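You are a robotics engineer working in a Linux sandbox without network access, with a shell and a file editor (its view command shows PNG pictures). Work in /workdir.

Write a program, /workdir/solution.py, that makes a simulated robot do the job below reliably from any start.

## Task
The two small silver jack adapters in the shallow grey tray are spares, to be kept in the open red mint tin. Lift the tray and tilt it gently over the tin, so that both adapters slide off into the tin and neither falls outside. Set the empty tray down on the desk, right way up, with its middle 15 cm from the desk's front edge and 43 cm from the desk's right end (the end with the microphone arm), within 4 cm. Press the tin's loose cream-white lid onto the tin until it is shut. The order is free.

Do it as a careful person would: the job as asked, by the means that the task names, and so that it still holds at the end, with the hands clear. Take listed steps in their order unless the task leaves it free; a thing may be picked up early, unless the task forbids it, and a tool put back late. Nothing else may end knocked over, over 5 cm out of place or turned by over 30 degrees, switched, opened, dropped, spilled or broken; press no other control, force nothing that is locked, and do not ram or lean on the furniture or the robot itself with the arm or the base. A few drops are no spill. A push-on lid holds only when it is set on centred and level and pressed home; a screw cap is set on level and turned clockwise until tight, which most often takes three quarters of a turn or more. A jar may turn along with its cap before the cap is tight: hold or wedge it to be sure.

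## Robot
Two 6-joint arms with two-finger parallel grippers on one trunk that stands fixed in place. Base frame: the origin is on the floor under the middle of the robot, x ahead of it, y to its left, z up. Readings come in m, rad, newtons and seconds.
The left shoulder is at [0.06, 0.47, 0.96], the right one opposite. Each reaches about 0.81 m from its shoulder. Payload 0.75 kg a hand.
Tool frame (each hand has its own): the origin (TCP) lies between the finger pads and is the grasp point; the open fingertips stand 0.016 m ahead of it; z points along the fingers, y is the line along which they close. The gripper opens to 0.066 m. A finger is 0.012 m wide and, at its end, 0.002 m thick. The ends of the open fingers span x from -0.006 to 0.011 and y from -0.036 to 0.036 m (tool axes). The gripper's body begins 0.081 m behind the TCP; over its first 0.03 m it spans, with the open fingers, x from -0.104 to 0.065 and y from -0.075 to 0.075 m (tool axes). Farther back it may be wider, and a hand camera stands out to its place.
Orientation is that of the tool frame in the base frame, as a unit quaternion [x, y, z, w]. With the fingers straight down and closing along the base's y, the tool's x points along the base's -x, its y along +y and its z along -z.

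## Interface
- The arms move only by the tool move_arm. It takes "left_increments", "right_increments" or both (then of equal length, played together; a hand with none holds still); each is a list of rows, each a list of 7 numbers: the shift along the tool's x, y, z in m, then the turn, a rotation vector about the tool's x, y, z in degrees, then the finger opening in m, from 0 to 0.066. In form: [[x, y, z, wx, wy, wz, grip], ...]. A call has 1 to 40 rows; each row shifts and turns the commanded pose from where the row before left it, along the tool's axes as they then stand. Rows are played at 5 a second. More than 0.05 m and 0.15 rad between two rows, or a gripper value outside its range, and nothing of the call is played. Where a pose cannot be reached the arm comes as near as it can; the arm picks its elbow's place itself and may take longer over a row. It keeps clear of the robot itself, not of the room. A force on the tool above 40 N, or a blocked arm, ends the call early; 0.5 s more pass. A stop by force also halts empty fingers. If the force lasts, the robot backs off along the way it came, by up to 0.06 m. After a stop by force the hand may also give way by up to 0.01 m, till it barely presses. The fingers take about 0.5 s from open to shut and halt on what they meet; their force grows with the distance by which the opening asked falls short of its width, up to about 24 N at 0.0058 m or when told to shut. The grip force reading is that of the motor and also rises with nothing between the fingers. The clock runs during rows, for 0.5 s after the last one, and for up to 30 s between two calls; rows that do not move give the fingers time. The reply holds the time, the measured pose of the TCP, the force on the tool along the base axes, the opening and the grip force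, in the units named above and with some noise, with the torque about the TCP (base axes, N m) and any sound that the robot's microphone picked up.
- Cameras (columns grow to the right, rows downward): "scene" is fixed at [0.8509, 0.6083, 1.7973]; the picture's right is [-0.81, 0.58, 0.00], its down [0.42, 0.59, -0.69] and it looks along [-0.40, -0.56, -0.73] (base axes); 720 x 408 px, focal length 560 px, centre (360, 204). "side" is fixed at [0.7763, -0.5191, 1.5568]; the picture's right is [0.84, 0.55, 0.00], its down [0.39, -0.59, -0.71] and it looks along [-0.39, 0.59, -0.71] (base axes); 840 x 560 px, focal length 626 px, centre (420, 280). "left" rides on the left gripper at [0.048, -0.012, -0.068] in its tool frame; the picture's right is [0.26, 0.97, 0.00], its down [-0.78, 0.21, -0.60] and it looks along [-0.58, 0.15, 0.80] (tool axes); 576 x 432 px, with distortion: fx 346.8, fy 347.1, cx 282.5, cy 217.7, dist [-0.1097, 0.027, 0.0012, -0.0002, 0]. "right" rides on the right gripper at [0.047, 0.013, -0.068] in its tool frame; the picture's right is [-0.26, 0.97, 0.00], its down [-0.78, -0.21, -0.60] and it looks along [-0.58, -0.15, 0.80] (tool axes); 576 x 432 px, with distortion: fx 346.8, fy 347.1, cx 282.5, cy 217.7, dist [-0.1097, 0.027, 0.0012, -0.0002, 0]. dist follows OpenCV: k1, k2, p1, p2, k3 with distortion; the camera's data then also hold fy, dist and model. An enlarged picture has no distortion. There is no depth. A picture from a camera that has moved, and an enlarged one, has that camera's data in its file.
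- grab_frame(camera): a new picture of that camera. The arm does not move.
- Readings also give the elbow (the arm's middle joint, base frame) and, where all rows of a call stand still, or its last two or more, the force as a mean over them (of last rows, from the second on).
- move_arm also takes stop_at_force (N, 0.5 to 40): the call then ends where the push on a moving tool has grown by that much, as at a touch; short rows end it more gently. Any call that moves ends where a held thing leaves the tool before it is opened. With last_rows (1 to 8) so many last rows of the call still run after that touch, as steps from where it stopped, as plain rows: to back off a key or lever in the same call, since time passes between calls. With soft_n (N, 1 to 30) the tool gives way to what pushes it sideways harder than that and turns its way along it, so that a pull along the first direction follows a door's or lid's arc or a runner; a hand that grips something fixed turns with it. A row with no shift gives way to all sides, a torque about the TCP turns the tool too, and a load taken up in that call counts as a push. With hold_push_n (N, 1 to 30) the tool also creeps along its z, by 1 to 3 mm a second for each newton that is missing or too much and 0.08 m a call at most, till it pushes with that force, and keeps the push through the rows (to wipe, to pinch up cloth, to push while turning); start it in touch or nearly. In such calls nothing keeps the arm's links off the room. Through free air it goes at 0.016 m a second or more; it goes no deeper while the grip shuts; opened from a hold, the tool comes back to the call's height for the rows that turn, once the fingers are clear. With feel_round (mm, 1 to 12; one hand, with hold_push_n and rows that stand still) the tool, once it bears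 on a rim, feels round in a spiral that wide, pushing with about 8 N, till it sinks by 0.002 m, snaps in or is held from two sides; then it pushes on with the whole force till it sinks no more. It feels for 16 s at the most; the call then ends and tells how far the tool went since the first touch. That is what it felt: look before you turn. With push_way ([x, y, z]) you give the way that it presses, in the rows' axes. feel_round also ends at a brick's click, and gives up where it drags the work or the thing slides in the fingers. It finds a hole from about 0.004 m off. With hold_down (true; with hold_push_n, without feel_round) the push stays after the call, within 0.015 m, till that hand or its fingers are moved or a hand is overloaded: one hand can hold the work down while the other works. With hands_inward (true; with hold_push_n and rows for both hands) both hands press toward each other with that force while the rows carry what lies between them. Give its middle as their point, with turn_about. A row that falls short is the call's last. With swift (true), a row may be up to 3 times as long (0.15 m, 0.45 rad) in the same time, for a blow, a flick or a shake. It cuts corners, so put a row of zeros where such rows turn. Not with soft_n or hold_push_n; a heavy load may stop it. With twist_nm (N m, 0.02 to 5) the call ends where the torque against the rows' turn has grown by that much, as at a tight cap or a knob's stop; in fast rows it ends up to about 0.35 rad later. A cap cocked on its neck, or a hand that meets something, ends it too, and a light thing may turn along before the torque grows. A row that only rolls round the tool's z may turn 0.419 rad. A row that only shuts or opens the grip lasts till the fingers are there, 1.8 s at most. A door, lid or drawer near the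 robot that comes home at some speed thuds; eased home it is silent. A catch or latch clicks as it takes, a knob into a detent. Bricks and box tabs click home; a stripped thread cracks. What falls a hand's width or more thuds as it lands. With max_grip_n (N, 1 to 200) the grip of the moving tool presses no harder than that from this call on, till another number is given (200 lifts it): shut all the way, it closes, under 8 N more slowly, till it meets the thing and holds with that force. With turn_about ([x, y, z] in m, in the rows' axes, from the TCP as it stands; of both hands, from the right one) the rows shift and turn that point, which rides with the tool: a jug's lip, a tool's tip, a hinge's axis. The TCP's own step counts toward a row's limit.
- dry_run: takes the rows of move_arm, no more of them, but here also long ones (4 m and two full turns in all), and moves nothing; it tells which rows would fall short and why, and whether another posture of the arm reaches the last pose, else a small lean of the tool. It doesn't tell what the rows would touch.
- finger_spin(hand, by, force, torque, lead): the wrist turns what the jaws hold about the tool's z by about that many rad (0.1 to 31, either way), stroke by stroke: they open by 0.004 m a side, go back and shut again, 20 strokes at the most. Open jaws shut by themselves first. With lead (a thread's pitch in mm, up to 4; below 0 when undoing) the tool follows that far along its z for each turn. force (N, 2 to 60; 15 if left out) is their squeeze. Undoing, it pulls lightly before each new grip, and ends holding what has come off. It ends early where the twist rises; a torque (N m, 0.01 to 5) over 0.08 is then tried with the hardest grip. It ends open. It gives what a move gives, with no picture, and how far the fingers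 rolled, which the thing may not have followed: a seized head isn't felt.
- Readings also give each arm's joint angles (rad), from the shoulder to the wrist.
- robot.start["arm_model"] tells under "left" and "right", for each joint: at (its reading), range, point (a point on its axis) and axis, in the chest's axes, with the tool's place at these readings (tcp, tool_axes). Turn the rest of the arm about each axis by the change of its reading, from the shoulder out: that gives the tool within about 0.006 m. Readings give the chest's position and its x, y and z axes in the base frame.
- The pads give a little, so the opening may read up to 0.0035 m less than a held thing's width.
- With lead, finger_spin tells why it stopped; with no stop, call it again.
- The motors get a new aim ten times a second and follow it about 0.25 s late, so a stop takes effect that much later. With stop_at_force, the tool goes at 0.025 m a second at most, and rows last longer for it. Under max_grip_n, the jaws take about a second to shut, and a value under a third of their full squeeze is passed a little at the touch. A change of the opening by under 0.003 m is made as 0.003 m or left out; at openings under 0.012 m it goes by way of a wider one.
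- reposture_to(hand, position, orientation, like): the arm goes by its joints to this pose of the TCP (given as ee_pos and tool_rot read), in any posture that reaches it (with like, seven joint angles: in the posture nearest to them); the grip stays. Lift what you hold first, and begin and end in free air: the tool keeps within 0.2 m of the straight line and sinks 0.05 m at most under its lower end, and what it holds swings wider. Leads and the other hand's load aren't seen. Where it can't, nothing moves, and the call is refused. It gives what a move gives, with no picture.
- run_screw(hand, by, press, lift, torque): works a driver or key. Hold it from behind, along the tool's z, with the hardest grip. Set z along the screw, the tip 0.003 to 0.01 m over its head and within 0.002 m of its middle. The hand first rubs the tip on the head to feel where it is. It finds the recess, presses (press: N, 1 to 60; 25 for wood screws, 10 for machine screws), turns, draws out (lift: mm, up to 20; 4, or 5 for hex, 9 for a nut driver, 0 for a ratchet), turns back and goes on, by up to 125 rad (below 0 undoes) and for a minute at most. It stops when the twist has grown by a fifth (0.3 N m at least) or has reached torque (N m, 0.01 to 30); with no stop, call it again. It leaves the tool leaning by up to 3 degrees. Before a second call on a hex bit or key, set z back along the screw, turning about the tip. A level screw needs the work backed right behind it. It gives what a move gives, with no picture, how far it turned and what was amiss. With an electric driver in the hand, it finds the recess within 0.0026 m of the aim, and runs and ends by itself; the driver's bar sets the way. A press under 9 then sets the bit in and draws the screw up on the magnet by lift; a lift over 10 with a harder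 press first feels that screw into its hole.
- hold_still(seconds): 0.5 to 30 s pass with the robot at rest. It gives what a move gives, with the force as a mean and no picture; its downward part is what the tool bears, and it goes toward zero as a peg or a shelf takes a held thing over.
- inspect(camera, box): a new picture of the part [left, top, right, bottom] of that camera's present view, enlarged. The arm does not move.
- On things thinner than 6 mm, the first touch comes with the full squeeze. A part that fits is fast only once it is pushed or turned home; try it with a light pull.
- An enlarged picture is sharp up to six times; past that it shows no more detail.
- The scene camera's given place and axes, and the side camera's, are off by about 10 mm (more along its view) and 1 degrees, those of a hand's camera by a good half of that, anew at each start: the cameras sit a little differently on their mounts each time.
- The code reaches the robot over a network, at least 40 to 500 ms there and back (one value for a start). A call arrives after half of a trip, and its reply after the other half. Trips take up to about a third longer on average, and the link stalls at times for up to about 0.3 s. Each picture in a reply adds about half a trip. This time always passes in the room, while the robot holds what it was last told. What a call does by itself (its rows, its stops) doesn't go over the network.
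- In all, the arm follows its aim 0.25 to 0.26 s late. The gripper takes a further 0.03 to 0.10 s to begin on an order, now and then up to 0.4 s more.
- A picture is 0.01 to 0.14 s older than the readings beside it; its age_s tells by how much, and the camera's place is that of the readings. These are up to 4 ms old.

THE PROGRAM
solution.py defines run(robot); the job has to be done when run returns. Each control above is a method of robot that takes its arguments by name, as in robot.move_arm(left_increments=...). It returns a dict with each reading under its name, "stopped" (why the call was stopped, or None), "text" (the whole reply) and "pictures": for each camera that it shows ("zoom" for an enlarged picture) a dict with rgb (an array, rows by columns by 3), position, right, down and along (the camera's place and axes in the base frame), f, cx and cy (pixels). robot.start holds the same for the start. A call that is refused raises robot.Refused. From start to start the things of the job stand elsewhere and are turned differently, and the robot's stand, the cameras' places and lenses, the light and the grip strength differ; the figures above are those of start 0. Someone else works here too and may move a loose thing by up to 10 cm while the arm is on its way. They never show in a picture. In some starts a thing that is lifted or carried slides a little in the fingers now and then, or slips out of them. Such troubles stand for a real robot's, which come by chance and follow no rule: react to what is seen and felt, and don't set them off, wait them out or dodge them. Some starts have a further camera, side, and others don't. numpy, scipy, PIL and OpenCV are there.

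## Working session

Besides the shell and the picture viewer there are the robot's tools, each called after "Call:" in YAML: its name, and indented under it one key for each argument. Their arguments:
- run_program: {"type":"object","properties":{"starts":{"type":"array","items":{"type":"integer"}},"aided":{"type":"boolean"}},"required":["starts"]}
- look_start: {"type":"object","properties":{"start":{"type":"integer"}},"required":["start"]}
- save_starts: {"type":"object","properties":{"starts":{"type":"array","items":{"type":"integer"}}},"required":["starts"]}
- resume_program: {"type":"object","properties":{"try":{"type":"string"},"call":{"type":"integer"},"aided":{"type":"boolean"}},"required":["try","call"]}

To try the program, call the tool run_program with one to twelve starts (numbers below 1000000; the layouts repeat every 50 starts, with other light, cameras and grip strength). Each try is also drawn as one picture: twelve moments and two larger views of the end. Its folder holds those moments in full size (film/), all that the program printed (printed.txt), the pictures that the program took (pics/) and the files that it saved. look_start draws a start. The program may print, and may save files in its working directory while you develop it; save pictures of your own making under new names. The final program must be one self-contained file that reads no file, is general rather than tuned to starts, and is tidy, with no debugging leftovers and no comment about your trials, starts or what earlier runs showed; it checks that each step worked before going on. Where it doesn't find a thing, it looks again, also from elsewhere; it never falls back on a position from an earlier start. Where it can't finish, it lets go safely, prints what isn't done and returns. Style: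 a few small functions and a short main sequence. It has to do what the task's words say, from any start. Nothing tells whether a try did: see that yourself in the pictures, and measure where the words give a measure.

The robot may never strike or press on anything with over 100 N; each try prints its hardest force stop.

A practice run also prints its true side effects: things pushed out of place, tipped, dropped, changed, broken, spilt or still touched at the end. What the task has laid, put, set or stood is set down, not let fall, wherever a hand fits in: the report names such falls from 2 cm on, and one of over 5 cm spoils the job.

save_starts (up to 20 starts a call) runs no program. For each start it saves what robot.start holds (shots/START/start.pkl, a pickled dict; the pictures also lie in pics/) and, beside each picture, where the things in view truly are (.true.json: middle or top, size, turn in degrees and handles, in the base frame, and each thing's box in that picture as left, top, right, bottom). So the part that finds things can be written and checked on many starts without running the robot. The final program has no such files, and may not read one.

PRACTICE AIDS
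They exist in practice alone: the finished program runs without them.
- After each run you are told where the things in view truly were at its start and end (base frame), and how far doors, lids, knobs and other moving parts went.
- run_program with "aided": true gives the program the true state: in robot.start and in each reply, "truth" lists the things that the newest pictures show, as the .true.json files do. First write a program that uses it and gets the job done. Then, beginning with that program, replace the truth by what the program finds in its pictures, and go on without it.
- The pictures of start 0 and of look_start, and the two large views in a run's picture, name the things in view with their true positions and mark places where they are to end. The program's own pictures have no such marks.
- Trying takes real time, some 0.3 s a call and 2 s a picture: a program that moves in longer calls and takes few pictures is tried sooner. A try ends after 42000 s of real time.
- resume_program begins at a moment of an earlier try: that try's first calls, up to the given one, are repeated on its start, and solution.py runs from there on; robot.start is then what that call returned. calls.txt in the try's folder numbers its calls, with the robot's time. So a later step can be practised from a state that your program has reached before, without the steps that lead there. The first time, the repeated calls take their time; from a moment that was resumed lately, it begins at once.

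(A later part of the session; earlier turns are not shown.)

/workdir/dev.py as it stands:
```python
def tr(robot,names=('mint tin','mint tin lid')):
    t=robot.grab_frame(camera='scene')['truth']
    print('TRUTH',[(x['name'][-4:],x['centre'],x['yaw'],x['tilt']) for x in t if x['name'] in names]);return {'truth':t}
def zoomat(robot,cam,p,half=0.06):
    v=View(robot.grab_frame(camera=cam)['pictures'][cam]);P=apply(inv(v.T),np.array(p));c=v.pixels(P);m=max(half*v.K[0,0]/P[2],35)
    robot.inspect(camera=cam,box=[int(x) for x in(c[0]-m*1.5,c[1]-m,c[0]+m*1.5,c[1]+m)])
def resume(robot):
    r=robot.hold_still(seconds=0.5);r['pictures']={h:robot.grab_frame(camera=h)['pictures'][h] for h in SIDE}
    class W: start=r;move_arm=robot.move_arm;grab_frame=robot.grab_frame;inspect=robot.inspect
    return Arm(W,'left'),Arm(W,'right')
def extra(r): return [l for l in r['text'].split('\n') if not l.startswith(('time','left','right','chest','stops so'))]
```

```bash
cd /workdir; ls; cat mk.sh; wc -l src/*.py; cat src/a_geometry.py src/c_arm.py
```

```text
cal.pkl
core.py
dev.py
exp1.py
exp2.py
exp3.py
exp4.py
kin.py
kin0.py
lay.py
lib.py
libdev.py
mk.sh
moves.txt
pick.py
pics
poursim.py
runs
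scan.py
sheet.py
shots
show.py
showlog.py
solution.py
src
start0
t1.py
t10.py
t11.py
t12.py
t13.py
t14.py
t15.py
t2.py
t3.py
t4.py
t5.py
t6.py
t7.py
t8.py
t9.py
tab.py
trace.txt
v
vis.py
#!/bin/bash
cd /workdir; cat src/[a-z]_*.py > lib.py
if [ -n "$1" ]; then cat lib.py src/dev.py src/$1.py > solution.py; else cp lib.py solution.py; fi
cat lib.py src/dev.py > libdev.py
python3 -c "import solution"
   96 src/a_geometry.py
  230 src/b_vision.py
  189 src/c_arm.py
  132 src/d_steps.py
   29 src/dev.py
  263 src/e_job.py
   13 src/exp5.py
   10 src/exp6.py
   27 src/exp7.py
   56 src/log.py
 1045 total
"""Pour two jack adapters from a tray into a tin, set the tray down and shut the tin.

Poses are 4 x 4 matrices in the base frame, lengths are in metres and angles in degrees.
A thing's frame lies in the middle of its underside, with x along its length.
"""
from collections import namedtuple
from contextlib import suppress
from itertools import product

import cv2
import numpy as np
from numpy.linalg import inv, norm
from scipy.ndimage import gaussian_filter1d
from scipy.spatial.transform import Rotation


class Trouble(Exception):
    """A step did not work."""


# ---------------------------------------------------------------- poses

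def frame(rotation=np.eye(3), position=(0, 0, 0)):
    T = np.eye(4)
    T[:3, :3], T[:3, 3] = rotation, position
    return T


def shift(x=0.0, y=0.0, z=0.0):
    return frame(position=(x, y, z))


def turn(axis, degrees):
    i, j = {'x': (1, 2), 'y': (2, 0), 'z': (0, 1)}[axis]
    c, s, T = np.cos(np.radians(degrees)), np.sin(np.radians(degrees)), np.eye(4)
    T[i, i], T[i, j], T[j, i], T[j, j] = c, -s, s, c
    return T


def twist(vector):
    """The pose of a shift and a rotation vector (rad), given as six numbers."""
    return frame(Rotation.from_rotvec(vector[3:]).as_matrix(), vector[:3])


def apply(T, points):
    return np.asarray(points) @ T[:3, :3].T + T[:3, 3]


def rotation_vector(T):
    return Rotation.from_matrix(T[:3, :3]).as_rotvec()


def heading(T):
    return np.degrees(np.arctan2(T[1, 0], T[0, 0]))


def tilt(T):
    return np.degrees(np.arccos(min(T[2, 2], 1)))


def level(T):
    return shift(*T[:3, 3]) @ turn('z', heading(T))


def apart(A, B):
    return norm((A - B)[:2, 3])


def facing(T, like):
    """T or T turned by half a turn, whichever heads more like the other pose."""
    return T if T[:2, 0] @ like[:2, 0] >= 0 else T @ turn('z', 180)


def hand(x, y, z, yaw=0, lean=0):
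    """A tool pose with the fingers down, their tips leaning toward the heading yaw."""
    return shift(x, y, z) @ turn('z', yaw) @ turn('y', 180 - lean)


def pinch(x, y, z, yaw, lean):
    """Like hand, for the point between the pads' ends."""
    return hand(x, y, z, yaw, lean) @ shift(z=-0.012)


def hover(T):
    """The tool pose from which a grasp is begun and to which the hand withdraws."""
    return shift(z=0.035) @ T @ shift(z=-0.02)


def between(A, B, stride):
    """Poses from A (left out) to B, at most a stride apart; a radian counts as 0.22 m."""
    way, swing = (B - A)[:3, 3], rotation_vector(inv(A) @ B)
    count = int(max(norm(way), 0.22 * norm(swing)) / stride) + 1
    return [shift(*way * t) @ A @ twist(np.r_[0, 0, 0, swing * t])
            for t in np.arange(1, count + 1) / count]


# ---------------------------------------------------------------- moving

OPEN = 0.066
LIFT = shift(z=0.028)
SIGN = {'left': -1, 'right': 1}
JOINT_STIFFNESS = np.array([43, 265, 227, 10, 37, 10])  # N m / rad


def shoulder(side):
    return np.array([0.06, -0.47 * SIGN[side], 0.96])


def tool_pose(side, q):
    return (shift(*shoulder(side)) @ turn('z', q[0]) @ turn('y', q[1]) @ shift(0.0596, 0, 0.3)
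            @ turn('y', q[2]) @ shift(z=0.3) @ turn('z', q[3]) @ turn('y', q[4])
            @ turn('z', q[5]) @ shift(z=0.2))


def joint_angles(side, T):
    """The joint angles of a tool pose, with the elbow up and the wrist bent down."""
    wrist = apply(T, (0, 0, -0.2)) - shoulder(side)
    upper, offset = np.hypot(0.0596, 0.3), np.arctan2(0.0596, 0.3)
    bend = np.arccos(np.clip((wrist @ wrist - upper ** 2 - 0.09) / (0.6 * upper), -1, 1))
    lift = (np.arctan2(norm(wrist[:2]), wrist[2]) - offset
            - np.arctan2(0.3 * np.sin(bend), upper + 0.3 * np.cos(bend)))
    arm = np.degrees([np.arctan2(wrist[1], wrist[0]), lift, bend + offset])
    M = (turn('z', arm[0]) @ turn('y', arm[1] + arm[2])).T @ T
    return np.r_[arm, np.degrees([np.arctan2(M[1, 2], M[0, 2]), np.arccos(np.clip(M[2, 2], -1, 1)),
                                  np.arctan2(M[2, 1], -M[2, 0])])]


def stretch(side, *poses):
    """By how many degrees the elbow is too straight for ease on a way; inf if out of range."""
    way = [poses[0]] + [T for A, B in zip(poses, poses[1:]) for T in between(A, B, 0.04)]
    q = np.array([joint_angles(side, T) for T in way])
    inside = (q > [-160, -95, 37, -160, 14, -160]) & (q < [160, 66, 170, 160, 120, 160])
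    if inside.all() and np.all(np.abs(np.diff(q, axis=0)) < 60):
        return max(62 - q[:, 2].min(), 0)
    return np.inf


class Arm:
    """One arm with its gripper and its camera."""

    def __init__(self, robot, side):
        self.robot, self.side, self.reading = robot, side, robot.start
        self.command, self.opening, self.trail = self.pose, OPEN, []
        self.lens = Picture(robot.start['pictures'][side])
        self.mount = self.given_mount = inv(self.pose) @ self.lens.pose

    @property
    def pose(self):
        return frame(Rotation.from_quat(self.reading[self.side + '_tool_rot']).as_matrix(),
                     self.reading[self.side + '_ee_pos'])

    @property
    def width(self):
        return self.reading[self.side + '_width']

    def move(self, *poses, speed=0.12, rest=1):
        """Command the tool through the poses in straight lines, then rest for some rows."""
        rows = []
        if self.trail:
            self.trail += poses
        for goal in poses:
            for T in between(self.command, goal, speed / 5):
                step, self.command = inv(self.command) @ T, T
                rows.append([*step[:3, 3], *np.degrees(rotation_vector(step)), self.opening])
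        rows = np.array(rows + [[0] * 6 + [self.opening]] * rest).tolist()
        for k in range(0, len(rows), 40):
            self.reading = self.robot.move_arm(**{self.side + '_increments': rows[k:k + 40]})
            if self.reading['stopped']:
                self.command = self.pose
                raise Trouble(f'the {self.side} arm stopped: {self.reading["stopped"]}')

    def nudge(self, goal, speed=0.06):
        """Move by what lies between the read pose and the goal, so that the sag carries over."""
        rotation = (goal @ inv(self.pose) @ self.command)[:3, :3]
        self.move(frame(rotation, (self.command + goal - self.pose)[:3, 3]), speed=speed, rest=0)

    def settle(self, goal, within=0.0015, height=0.003):
        for _ in range(8):
            if (apart(goal, self.pose) < within and abs((goal - self.pose)[2, 3]) < height
                    and norm(rotation_vector(inv(self.pose) @ goal)) < 0.02):
                break
            self.nudge(goal)

    def touch_down(self, goal):
        """Come down on a goal whose height is roughly known, until the tool rests lightly."""
        self.settle(shift(z=0.016) @ goal, height=0.005)
        commands, sunk = [], []
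        while self.pose[2, 3] > goal[2, 3] - 0.03 and len(sunk) < 20:
            height = self.pose[2, 3]
            commands.append(self.command)
            self.nudge(shift(z=height - 0.004 - goal[2, 3]) @ goal)
            sunk.append(height - self.pose[2, 3])
            count = 2 if max(sunk) > 0.0025 and height < goal[2, 3] + 0.012 else 8
            if len(sunk) >= count and sum(sunk[-count:]) < 0.0025:
                return self.move(commands[-count], rest=0)
        raise Trouble(f'the {self.side} hand feels nothing to rest on')

    def press(self, force):
        """Push straight down, by commanding what the soft joints give way under that force."""
        start, q = self.command, joint_angles(self.side, self.pose)
        drops = [(tool_pose(self.side, q) - tool_pose(self.side, q + e))[2, 3] for e in np.eye(6)]
        give = np.degrees(force * np.degrees(drops) / JOINT_STIFFNESS)
        with suppress(Trouble):  # a stop by force is a full press too
            self.move(tool_pose(self.side, joint_angles(self.side, start) + give), speed=0.03, rest=4)
            self.move(start, speed=0.06, rest=0)

    def set_fingers(self, opening):
        self.opening = opening
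        self.move(rest=4)

    def grip(self, width):
        """Shut the fingers on a thing of a known width."""
        self.set_fingers(0)
        if abs(self.width - width) > 0.001 + 0.12 * width:
            raise Trouble(f'the {self.side} hand has missed its grasp')
        self.trail = [self.pose]

    def lift(self):
        self.settle(LIFT @ self.pose, within=0.005, height=0.005)
        self.move()

    def put(self, goal):
        """Set down what the hand holds and withdraw. Returns the pose in which it let go."""
        self.touch_down(goal)
        rest, self.trail = self.pose, []
        self.set_fingers(min(self.width + 0.025, OPEN))
        self.settle(shift(z=0.03) @ rest, within=0.004, height=0.008)
        self.move(hover(rest))
        return rest

    def let_go(self):
        """Take what the hand holds back the way it came and set it down; lift an empty hand."""
        trail, self.trail = self.trail, []
        if trail and self.width > 0.001:
            self.move(*trail[:0:-1], speed=0.08)
            self.put(trail[0])
        elif self.pose[2, 3] < 0.95:
            self.set_fingers(min(self.width + 0.025, OPEN))
            self.move(hover(self.pose), speed=0.06)

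    def look(self, shape=None, at=None, margin=0.02):
        """A picture from the hand's camera: all of its view, or enlarged on a shape at a pose."""
        if shape is None:
            data = self.robot.grab_frame(camera=self.side)['pictures'][self.side]
        else:
            self.lens.pose = self.pose @ self.mount
            pixels, size = self.lens.project(apply(at, shape.hulls[0])), self.lens.rgb.shape[1::-1]
            half = (np.ptp(pixels, axis=0) / 2 + margin * self.lens.scale(at)) / size
            half = np.multiply(size, np.clip(half.max(), 0.09, 0.5))
            middle = np.clip((pixels.min(0) + pixels.max(0)) / 2, half, size - half)
            box = [int(x) for x in (*(middle - half), *(middle + half))]
            data = self.robot.inspect(camera=self.side, box=box)['pictures']['zoom']
        picture = Picture(data)
        picture.pose = picture.pose @ inv(self.given_mount) @ self.mount
        return picture

    def calibrate(self, poses):
        """Find how the camera truly sits on the hand, from the open fingers in its picture."""
        self.opening = OPEN
        for pose in poses:
            self.move(pose, rest=2)
            picture, edges = self.look(), finger_edges(self.width)
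            image = picture.colour(darkness)
            _, tool = max(search(picture, image, edges, self.pose, 0.014, 0.002), key=lambda s: s[0])
            tool, seen = refine(picture, image, lambda T: edges, tool, 0.001,
                                (0.005, 0.005, 0.008, 0.006, 0.006, 0.008))
            if seen > 0.7:
                self.mount = inv(tool) @ picture.pose
                return
        raise Trouble(f'the {self.side} camera does not make out its fingers')

    def viewpoint(self, T):
        """The pose from which the camera sees a thing from close by, clear of the fingers."""
        x, y, _ = T[:3, 3] - shoulder(self.side)
        tool = hand(0, 0, 0, np.degrees(np.arctan2(y, x)), 20)
        return shift(*(T[:3, 3] - apply(tool @ self.mount, (0, -0.035, 0.24)))) @ tool

    def aimed(self, eye, target):
        """The pose that puts the camera at eye, with the target in the middle of its picture."""
        x, y, z = np.subtract(target, eye)
        camera = (shift(*eye) @ turn('z', np.degrees(np.arctan2(y, x)))
                  @ turn('y', np.degrees(np.arctan2(np.hypot(x, y), z))) @ turn('z', 90))
        return camera @ inv(self.mount)
```

```bash
cd /workdir; cat src/d_steps.py src/e_job.py
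```

```text
# ---------------------------------------------------------------- handling things

DESK = 0.8  # the height of its top
PARK = {'left': hand(0.24, 0.3, 1.02, -40, 10), 'right': hand(0.22, -0.28, 0.97, 40, 15)}
HAND_BODY = np.array([*product((-0.04, 0.04), (-0.075, 0.075), (-0.081, -0.11)),
                      *product((-0.104, 0.07), (-0.04, 0.04), (-0.07, -0.13))])
# A way to move a thing: the arm, its pose in the thing's frame, the poses that the thing is to
# pass, and a cost for ranking.
Plan = namedtuple('Plan', 'side grasp way cost', defaults=[0])


def sight(arm, shape, guess, least, span=0.02, **options):
    """A thing's pose from an enlarged picture of the place where it should be."""
    T, seen = fit(arm.look(shape, guess, span + 0.01), shape, guess, span, **options)
    if seen < least:
        raise Trouble(f'the {shape.name} is not seen where it should be')
    return T


def find(arm, shape, near, radius):
    """A thing's pose, if it stands upright within a radius of near and in the camera's view."""
    turns = range(0, 180, 10) if shape is TIN else (-5, 0, 5)
    T = sight(arm, shape, spot(arm.look(), shape, near, radius), 0.55, 0.025, turns=turns)
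    if tilt(T) > 15 or abs((T - near)[2, 3]) > 0.05:
        raise Trouble(f'the {shape.name} does not stand as it should')
    return facing(T, near)


class Handler:
    """The two arms, and where the things on the desk were last seen."""

    def __init__(self, robot):
        self.arms = {side: Arm(robot, side) for side in SIGN}
        self.at, self.corner = {}, None

    def note(self, shape, T, like):
        """Keep a seen pose, set level at the height of another."""
        self.at[shape.name] = shift(z=(like - T)[2, 3]) @ level(T)

    def park(self, arm):
        if not np.allclose(arm.command, PARK[arm.side]):
            arm.opening = OPEN
            if arm.command[2, 3] < 0.92:
                arm.move(arm.viewpoint(shift(*arm.command[:2, 3], DESK + 0.02)), rest=0)
            arm.move(PARK[arm.side])

    def use(self, side):
        """An arm, once the other one is out of its way."""
        self.park(self.arms['left' if side == 'right' else 'right'])
        return self.arms[side]

    def search(self, arm, shape, near, radius):
        """Look for a thing from above the robot's table, from several places if need be."""
        x, y, z = near[:3, 3]
        for aside in (0, -0.1, 0.08):
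            arm.move(arm.aimed((0.12, y + aside * SIGN[arm.side], 1.15), (x, y, z)), rest=2)
            with suppress(Trouble):
                return self.note(shape, find(arm, shape, near, radius), near)
        raise Trouble(f'the {shape.name} is not found')

    def examine(self, arm, shape):
        """A thing's pose as an arm sees it from close by; it is searched for if it is gone."""
        arm.opening = OPEN
        for _ in range(3):
            near = self.at[shape.name]
            arm.move(arm.viewpoint(near @ shift(z=shape.height / 2)), rest=2)
            try:
                T = find(arm, shape, near, 0.14)
            except Trouble:
                self.search(arm, shape, near, 0.25)
                continue
            self.note(shape, T, near)
            if apart(T, near) < 0.05:
                return T
        raise Trouble(f'the {shape.name} is not seen from close by')

    def strain(self, side, *poses):
        """Like stretch, and inf too if the hand would meet the desk, its shelf or the gear around."""
        x, y, z = np.vstack([apply(inv(self.corner) @ T, HAND_BODY) for T in poses]).T
        floor = np.select([x > 0.365, y > 0.97, x > 0.28], [0.18, 0.1, 0.06], 0.03)
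        return stretch(side, *poses) if np.all(z > floor) else np.inf

    def choose(self, shape, plans):
        """The easiest of the plans, or None if none can be carried out."""
        T, best, least = self.at[shape.name], None, np.inf
        for plan in sorted(plans, key=lambda plan: plan.cost):
            if plan.cost < least:
                poses = [P @ plan.grasp for P in (T, LIFT @ T, *plan.way)]
                view = self.arms[plan.side].viewpoint(T)
                cost = plan.cost + 2 * self.strain(plan.side, view, hover(poses[0]), *poses)
                if cost < least:
                    best, least = plan, cost
        return best

    def take(self, shape, plans):
        """Grasp a thing by the easiest plan. Returns that and the pose it was seen in."""
        side, plan = None, self.choose(shape, plans())
        for _ in range(2):
            if plan and plan.side != side:
                side, T = plan.side, self.examine(self.use(plan.side), shape)
                plan = self.choose(shape, plans())
        if not plan or plan.side != side:
            raise Trouble(f'the {shape.name} is out of reach')
        arm = self.arms[side]
        arm.opening = 0.03 if shape is TRAY else OPEN
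        arm.move(hover(T @ plan.grasp), rest=2)
        T = sight(arm, shape, T, 0.2, 0.015, sway=0.02)
        if (self.at[shape.name] @ plan.grasp)[2, 3] < DESK + 0.04:
            arm.touch_down(T @ plan.grasp)
        else:
            arm.settle(shift(z=0.03) @ T @ plan.grasp, height=0.006)
            arm.settle(T @ plan.grasp)
        arm.grip(TRAY_WALL if shape is TRAY else shape.width)
        return plan, T

    def lay(self, shape, plan, T):
        """Carry a held thing, seen at T before, low over the desk to the end of its way."""
        arm, start, goal = self.arms[plan.side], self.at[shape.name], plan.way[-1]
        T = shift(*(goal - T)[:2, 3]) @ T @ turn('z', heading(goal) - heading(start))
        arm.nudge(LIFT @ T @ plan.grasp, speed=0.08)
        arm.put(T @ plan.grasp)
        self.at[shape.name] = goal

    def carry(self, shape, plans):
        """Move a thing. Returns the arm that did it and where the thing stood."""
        plan, T = self.take(shape, plans)
        arm, start = self.arms[plan.side], self.at[shape.name]
        arm.lift()
        self.lay(shape, plan, T)
        return arm, start


# ---------------------------------------------------------------- the job

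TRAY_GOAL = shift(0.15, 0.428)  # from the desk's front right corner
WORK = turn('z', 75)  # how the tin is turned while it is filled and shut
ON_TIN = shift(z=TIN.height)
POUR_GRASP = pinch(0, -(TRAY.width - TRAY_WALL) / 2, TRAY_FLOOR + 0.012, 0, 30)
FULL_TILT = 120
LEANS = (10, 20, 30, 40, 50)


def end_grasp(z, flip, lean, skew=0):
    """A grasp across the tin or its lid, near one end so that the camera sees past it."""
    return turn('z', flip) @ pinch(-0.02, 0, z, skew, lean)


def pouring(angle, along=0.0):
    """The tray's pose in the tin's frame. Its lip is the long wall at +y."""
    tray = turn('x', -angle)
    low = apply(tray, TRAY.hulls[0])[:, 2].min()
    lip = apply(tray, (0, TRAY.width / 2 - TRAY_WALL, TRAY.height))
    along += np.interp(angle, (0, 45), (0.04, 0))
    ahead = np.interp(angle, (0, 60), (0.055, -0.011))
    gap = np.interp(angle, (0, 60, 80), (0.03, 0.022, 0.01))
    return shift(-along, ahead - lip[1], TIN.height + gap - low) @ tray


def pour_way(tin):
    """The tray's way from beside the tin to its full tilt."""
    tin = facing(tin, WORK)
    beside = shift(y=-0.16) @ tin
    return [LIFT @ beside, shift(z=0.1) @ beside] + [tin @ pouring(a) for a in (0, 30, 60, 90, FULL_TILT)]


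class Job(Handler):
    """The steps of the job. Each raises Trouble unless it worked, and may then be tried again."""

    def __init__(self, robot):
        super().__init__(robot)
        self.home = self.tray_from_afar = None
        self.marks, self.poured, self.push = [], False, 24

    def survey(self):
        """Calibrate the hands' cameras; find the tray, the desk's corner, the lid and the tin."""
        for side, spots in (('right', (0.19, 0.23, 0.15)), ('left', (0.29, 0.25, 0.33))):
            self.arms[side].calibrate(hand(x, -0.21 * SIGN[side], 1.08, -20, 5) for x in spots)
        self.search(self.arms['right'], TRAY, shift(0.45, -0.13, DESK) @ WORK, 0.25)
        self.measure_desk()
        self.examine(self.arms['right'], TRAY)
        front, arm = self.corner[0, 3], self.use('left')
        self.search(arm, LID, shift(front + 0.1, 0.15, DESK), 0.2)
        self.search(arm, TIN, shift(front + 0.18, 0.05, DESK), 0.25)
        self.examine(arm, LID)

    def measure_desk(self):
        """See the tray, what lies in it and the desk's corner, all from one place."""
        arm, near = self.use('right'), self.at['tray']
        front, end = near[:2, 3] - (0.16, 0.54) if self.corner is None else self.corner[:2, 3]
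        arm.opening = 0
        for back, aside in ((0, 0), (0.03, 0.05), (-0.02, -0.04)):
            x, y = 0.1 - back, end + 0.3 + aside
            ahead = 0.44 * np.tan(np.arctan2(front - x, 0.44) + np.radians(26))
            arm.move(arm.aimed((x, y, DESK + 0.44), (x + ahead, y, DESK)), rest=3)
            with suppress(Trouble):
                T = find(arm, TRAY, near, 0.14)
                corner = level(inv(T) @ desk_corner(arm.look(), T))
                self.marks = adapter_marks(arm.look(TRAY, T, 0.005), T)
                self.note(TRAY, T, near)
                self.corner, self.tray_from_afar = self.at['tray'] @ corner, self.at['tray']
                return
        raise Trouble('the tray and the edges of the desk are not seen together')

    def tray_goal(self):
        """The tray's goal. A small gap between its far and its close view is the far view's error."""
        goal = (self.corner @ TRAY_GOAL)[:3, 3]
        if apart(self.at['tray'], self.tray_from_afar) < 0.045:
            goal = goal + (self.at['tray'] - self.tray_from_afar)[:3, 3]
        return facing(shift(*goal[:2], DESK) @ WORK, self.at['tray'])

    def tray_plans(self):
        goal = self.tray_goal()
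        for lean, wall, flip in product((20, 35, 50), ((0, -0.04875), (0, 0.04875), (-0.07375, 0), (0.07375, 0)), (0, 180)):
            grasp = pinch(*wall, TRAY_FLOOR + 0.012, flip + (90 if wall[0] else 0), lean)
            yield Plan('right', grasp, [LIFT @ goal, goal], lean + 30 * abs(np.sign(wall[0])))

    def bother(self, tin):
        """How hard it is to fill and shut the tin at a pose: 0 at best, inf if it cannot be done."""
        tin = facing(tin, WORK)
        lid = ON_TIN @ tin @ end_grasp(0.011, 180, 30)
        crowding = max(0.16 - apart(tin, self.at['tray']), 0.115 - apart(tin, self.at['lid']), 0)
        if abs(heading(tin) - heading(WORK)) > 15 or tin[0, 3] < 0.42 or crowding > 0.035:
            return np.inf
        return (600 * crowding + self.strain('left', LIFT @ lid, lid)
                + self.strain('right', *(T @ POUR_GRASP for T in pour_way(tin))))

    def tin_plans(self):
        spots = [shift(x, y, DESK) @ WORK for x in (0.445, 0.47) for y in np.arange(-0.12, 0.12, 0.01)]
        bother, work = min(((self.bother(T), T) for T in spots), key=lambda pair: pair[0])
        for skew, lean, side, flip in product((0, 10, -10, 20, -20), LEANS, SIGN, (0, 180)):
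            goal = work @ turn('z', flip + 180 * (side == 'left'))
            cost = lean + 3 * abs(skew) + bother
            yield Plan(side, end_grasp(0.052, flip, lean, skew), [LIFT @ goal, goal], cost)

    def ready_tin(self):
        """Bring the tin to where both arms reach it well."""
        for _ in range(3):
            if self.bother(self.at['tin']) < 30:
                self.examine(self.use('left'), TIN)
                if self.bother(self.at['tin']) < 30:
                    return
            _, start = self.carry(TIN, self.tin_plans)
            if self.home is None:
                self.home = start
        raise Trouble('the tin does not get to a good place')

    def pour_plans(self):
        flip = turn('z', 0 if self.at['tray'][:2, 0] @ WORK[:2, 0] > 0 else 180)
        return [Plan('right', flip @ POUR_GRASP, [T @ flip for T in pour_way(self.at['tin'])])]

    def pour(self):
        """Tilt the tray over the tin, set it down at its goal and see that it is empty."""
        if not self.poured:
            self.ready_tin()
            if not self.choose(TRAY, self.pour_plans()):
                self.carry(TRAY, self.tray_plans)
            plan, T = self.take(TRAY, self.pour_plans)
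            way = [shift(z=T[2, 3] - DESK) @ P @ plan.grasp for P in plan.way[:3]]
            self.tilt_tray(way, -np.sign(plan.grasp[1, 3]) * np.mean(self.marks or [0]))
            self.poured = True
            self.arms['right'].move(*way[::-1], speed=0.08)
            self.lay(TRAY, plan._replace(way=[self.tray_goal()]), T)
        self.park(self.arms['right'])
        self.measure_desk()
        if self.marks:
            self.poured = False
            raise Trouble('an adapter has stayed in the tray')

    def tilt_tray(self, way, along):
        """Tilt the held tray step by step, steered by what the left camera sees of tray and tin."""
        eye, arm = self.arms['left'], self.arms['right']
        place, grasp = facing(self.at['tin'], WORK), POUR_GRASP
        eye.move(eye.aimed(apply(place, (0.246, 0.192, 0.28)), apply(place, (0, 0, 0.14))), rest=2)
        tin = find(eye, TIN, place, 0.05)
        arm.lift()
        arm.move(*way, speed=0.08)
        place = arm.pose @ inv(grasp) @ inv(pouring(0))
        for angle in (30, 45, 60, 72, 82, 90, 98, 106, 113, FULL_TILT):
            goal = place @ pouring(angle, along) @ grasp
            arm.nudge(goal, speed=0.05 if angle < 80 else 0.025)
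            arm.settle(goal, within=0.003)
            arm.move(rest=2 if angle < FULL_TILT else 8)
            if angle < 85:
                tin = sight(eye, TIN, tin, 0.45, 0.01)
                guess = tin @ inv(place) @ arm.pose @ inv(grasp)
                tray = inv(tin) @ sight(eye, TILTED_TRAY, guess, 0.4, 0.04 if angle == 30 else 0.015)
                place = shift(*(arm.pose - place @ tray @ grasp)[:3, 3]) @ place
                grasp = inv(place @ tray) @ arm.pose
            probe(eye, angle)
        arm.move(*(shift(z=0.01) @ place @ pouring(a, along) @ grasp for a in (FULL_TILT, 90, 60, 30)), speed=0.08)

    def place_tray(self):
        """Shift the tray until it is seen at its goal."""
        for _ in range(3):
            if self.at['tray'] is not self.tray_from_afar:
                self.park(self.arms['right'])
                self.measure_desk()
            if apart(self.at['tray'], self.corner @ TRAY_GOAL) < 0.02:
                return
            self.carry(TRAY, self.tray_plans)
        raise Trouble('the tray does not get to its goal')

    def lid_plans(self):
        above = ON_TIN @ shift(z=0.018) @ self.at['tin']
        risen = shift(z=(above - self.at['lid'])[2, 3]) @ self.at['lid']
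        for lean, flip in product(LEANS, (0, 180)):
            goal = facing(above, WORK) @ turn('z', 180 + flip)
            yield Plan('left', end_grasp(0.011, flip, lean), [risen, goal], lean)

    def shut_tin(self):
        """Set the lid on the tin, press it home and try it by lifting the tin by it."""
        if self.at['lid'][2, 3] < DESK + 0.03:
            self.ready_tin()
        plan, T = self.take(LID, self.lid_plans)
        arm, sunk = self.arms['left'], shift(z=(T - self.at['lid'])[2, 3])
        arm.lift()
        grasp = inv(sight(arm, LID, arm.pose @ inv(plan.grasp), 0.3, 0.008)) @ arm.pose
        arm.move(*(sunk @ P @ grasp for P in plan.way), speed=0.08, rest=2)
        tin, span = arm.pose @ inv(grasp) @ shift(z=-0.088), 0.025
        for _ in range(4):
            grasp = inv(sight(arm, LID, arm.pose @ inv(grasp), 0.3, 0.006)) @ arm.pose
            tin, span = sight(arm, TIN, tin, 0.3, span), 0.008
            miss = inv(tin) @ arm.pose @ inv(grasp)
            if norm(miss[:2, 3]) < 0.0012 and abs(heading(miss)) < 1.5:
                break
            arm.settle(tin @ shift(z=0.086) @ grasp, 0.0007, 0.004)
            arm.move(rest=1)
        lid = arm.put(tin @ ON_TIN @ grasp) @ inv(grasp)
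        self.at['tin'] = facing(shift(z=DESK - tin[2, 3]) @ level(tin), self.at['tin'])
        self.at['lid'] = ON_TIN @ self.at['tin']
        arm.set_fingers(0)
        top = shift(*lid[:3, 3]) @ pinch(0, 0, LID.height + 0.011, -55, 25)
        arm.touch_down(top)
        arm.press(self.push)
        self.push = 32
        arm.settle(LIFT @ top, 0.005, 0.008)
        self.try_lid()

    def try_lid(self):
        """A shut lid lifts the tin, which then keeps its place in the hand's picture."""
        arm = self.arms['left']
        plan, T = self.take(LID, lambda: (plan._replace(way=[]) for plan in self.lid_plans()))
        red = arm.look().colour(redness) > 0.3
        arm.lift()
        lifted = arm.look().colour(redness) > 0.3
        print('iou', (red & lifted).sum(), (red | lifted).sum())
        arm.put(T @ plan.grasp)
        if (red & lifted).sum() < 0.8 * (red | lifted).sum():
            raise Trouble('the lid does not hold')

    def return_plans(self):
        for short, angle in product((0, 0.012, 0.025), (0, 9, -9, 18, -18)):
            goal = shift(-short) @ self.home @ turn('z', angle) @ ON_TIN
            for lean, side, flip in product(LEANS, SIGN, (0, 180)):
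                cost = lean + 2000 * short + 3 * abs(angle)
                yield Plan(side, end_grasp(0.009, flip, lean), [LIFT @ goal, goal], cost)

    def return_tin(self):
        """Put the shut tin back where it stood, or as near to that as an arm reaches."""
        if self.home is not None:
            arm, _ = self.carry(LID, self.return_plans)
            T = self.examine(arm, LID)
            if apart(T, self.home) > 0.04 or abs(heading(inv(self.home) @ T)) > 25:
                raise Trouble('the tin is not back in its place')

    def attempt(self, step, tries=4):
        """Do a step; after trouble, let go safely and try it anew."""
        for _ in range(tries):
            try:
                step()
                return True
            except Trouble as trouble:
                print(f'Trouble: {trouble}.')
                self.clear()
        return False

    def clear(self):
        """Free both hands and take them off the desk."""
        for arm in self.arms.values():
            for action in (arm.let_go, lambda: self.park(arm)):
                with suppress(Trouble):
                    action()


def run(robot):
    job = Job(robot)
    steps = [(job.survey, 'finding the things'),
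             (job.pour, 'pouring the adapters into the tin'),
             (job.place_tray, 'setting the tray down at its goal'),
             (job.shut_tin, 'shutting the tin'),
             (job.return_tin, 'putting the tin back')]
    while steps and job.attempt(steps[0][0]):
        steps.pop(0)
    job.clear()
    print('Not done: ' + ', '.join(name for _, name in steps) + '.' if steps else 'The job is done.')
```

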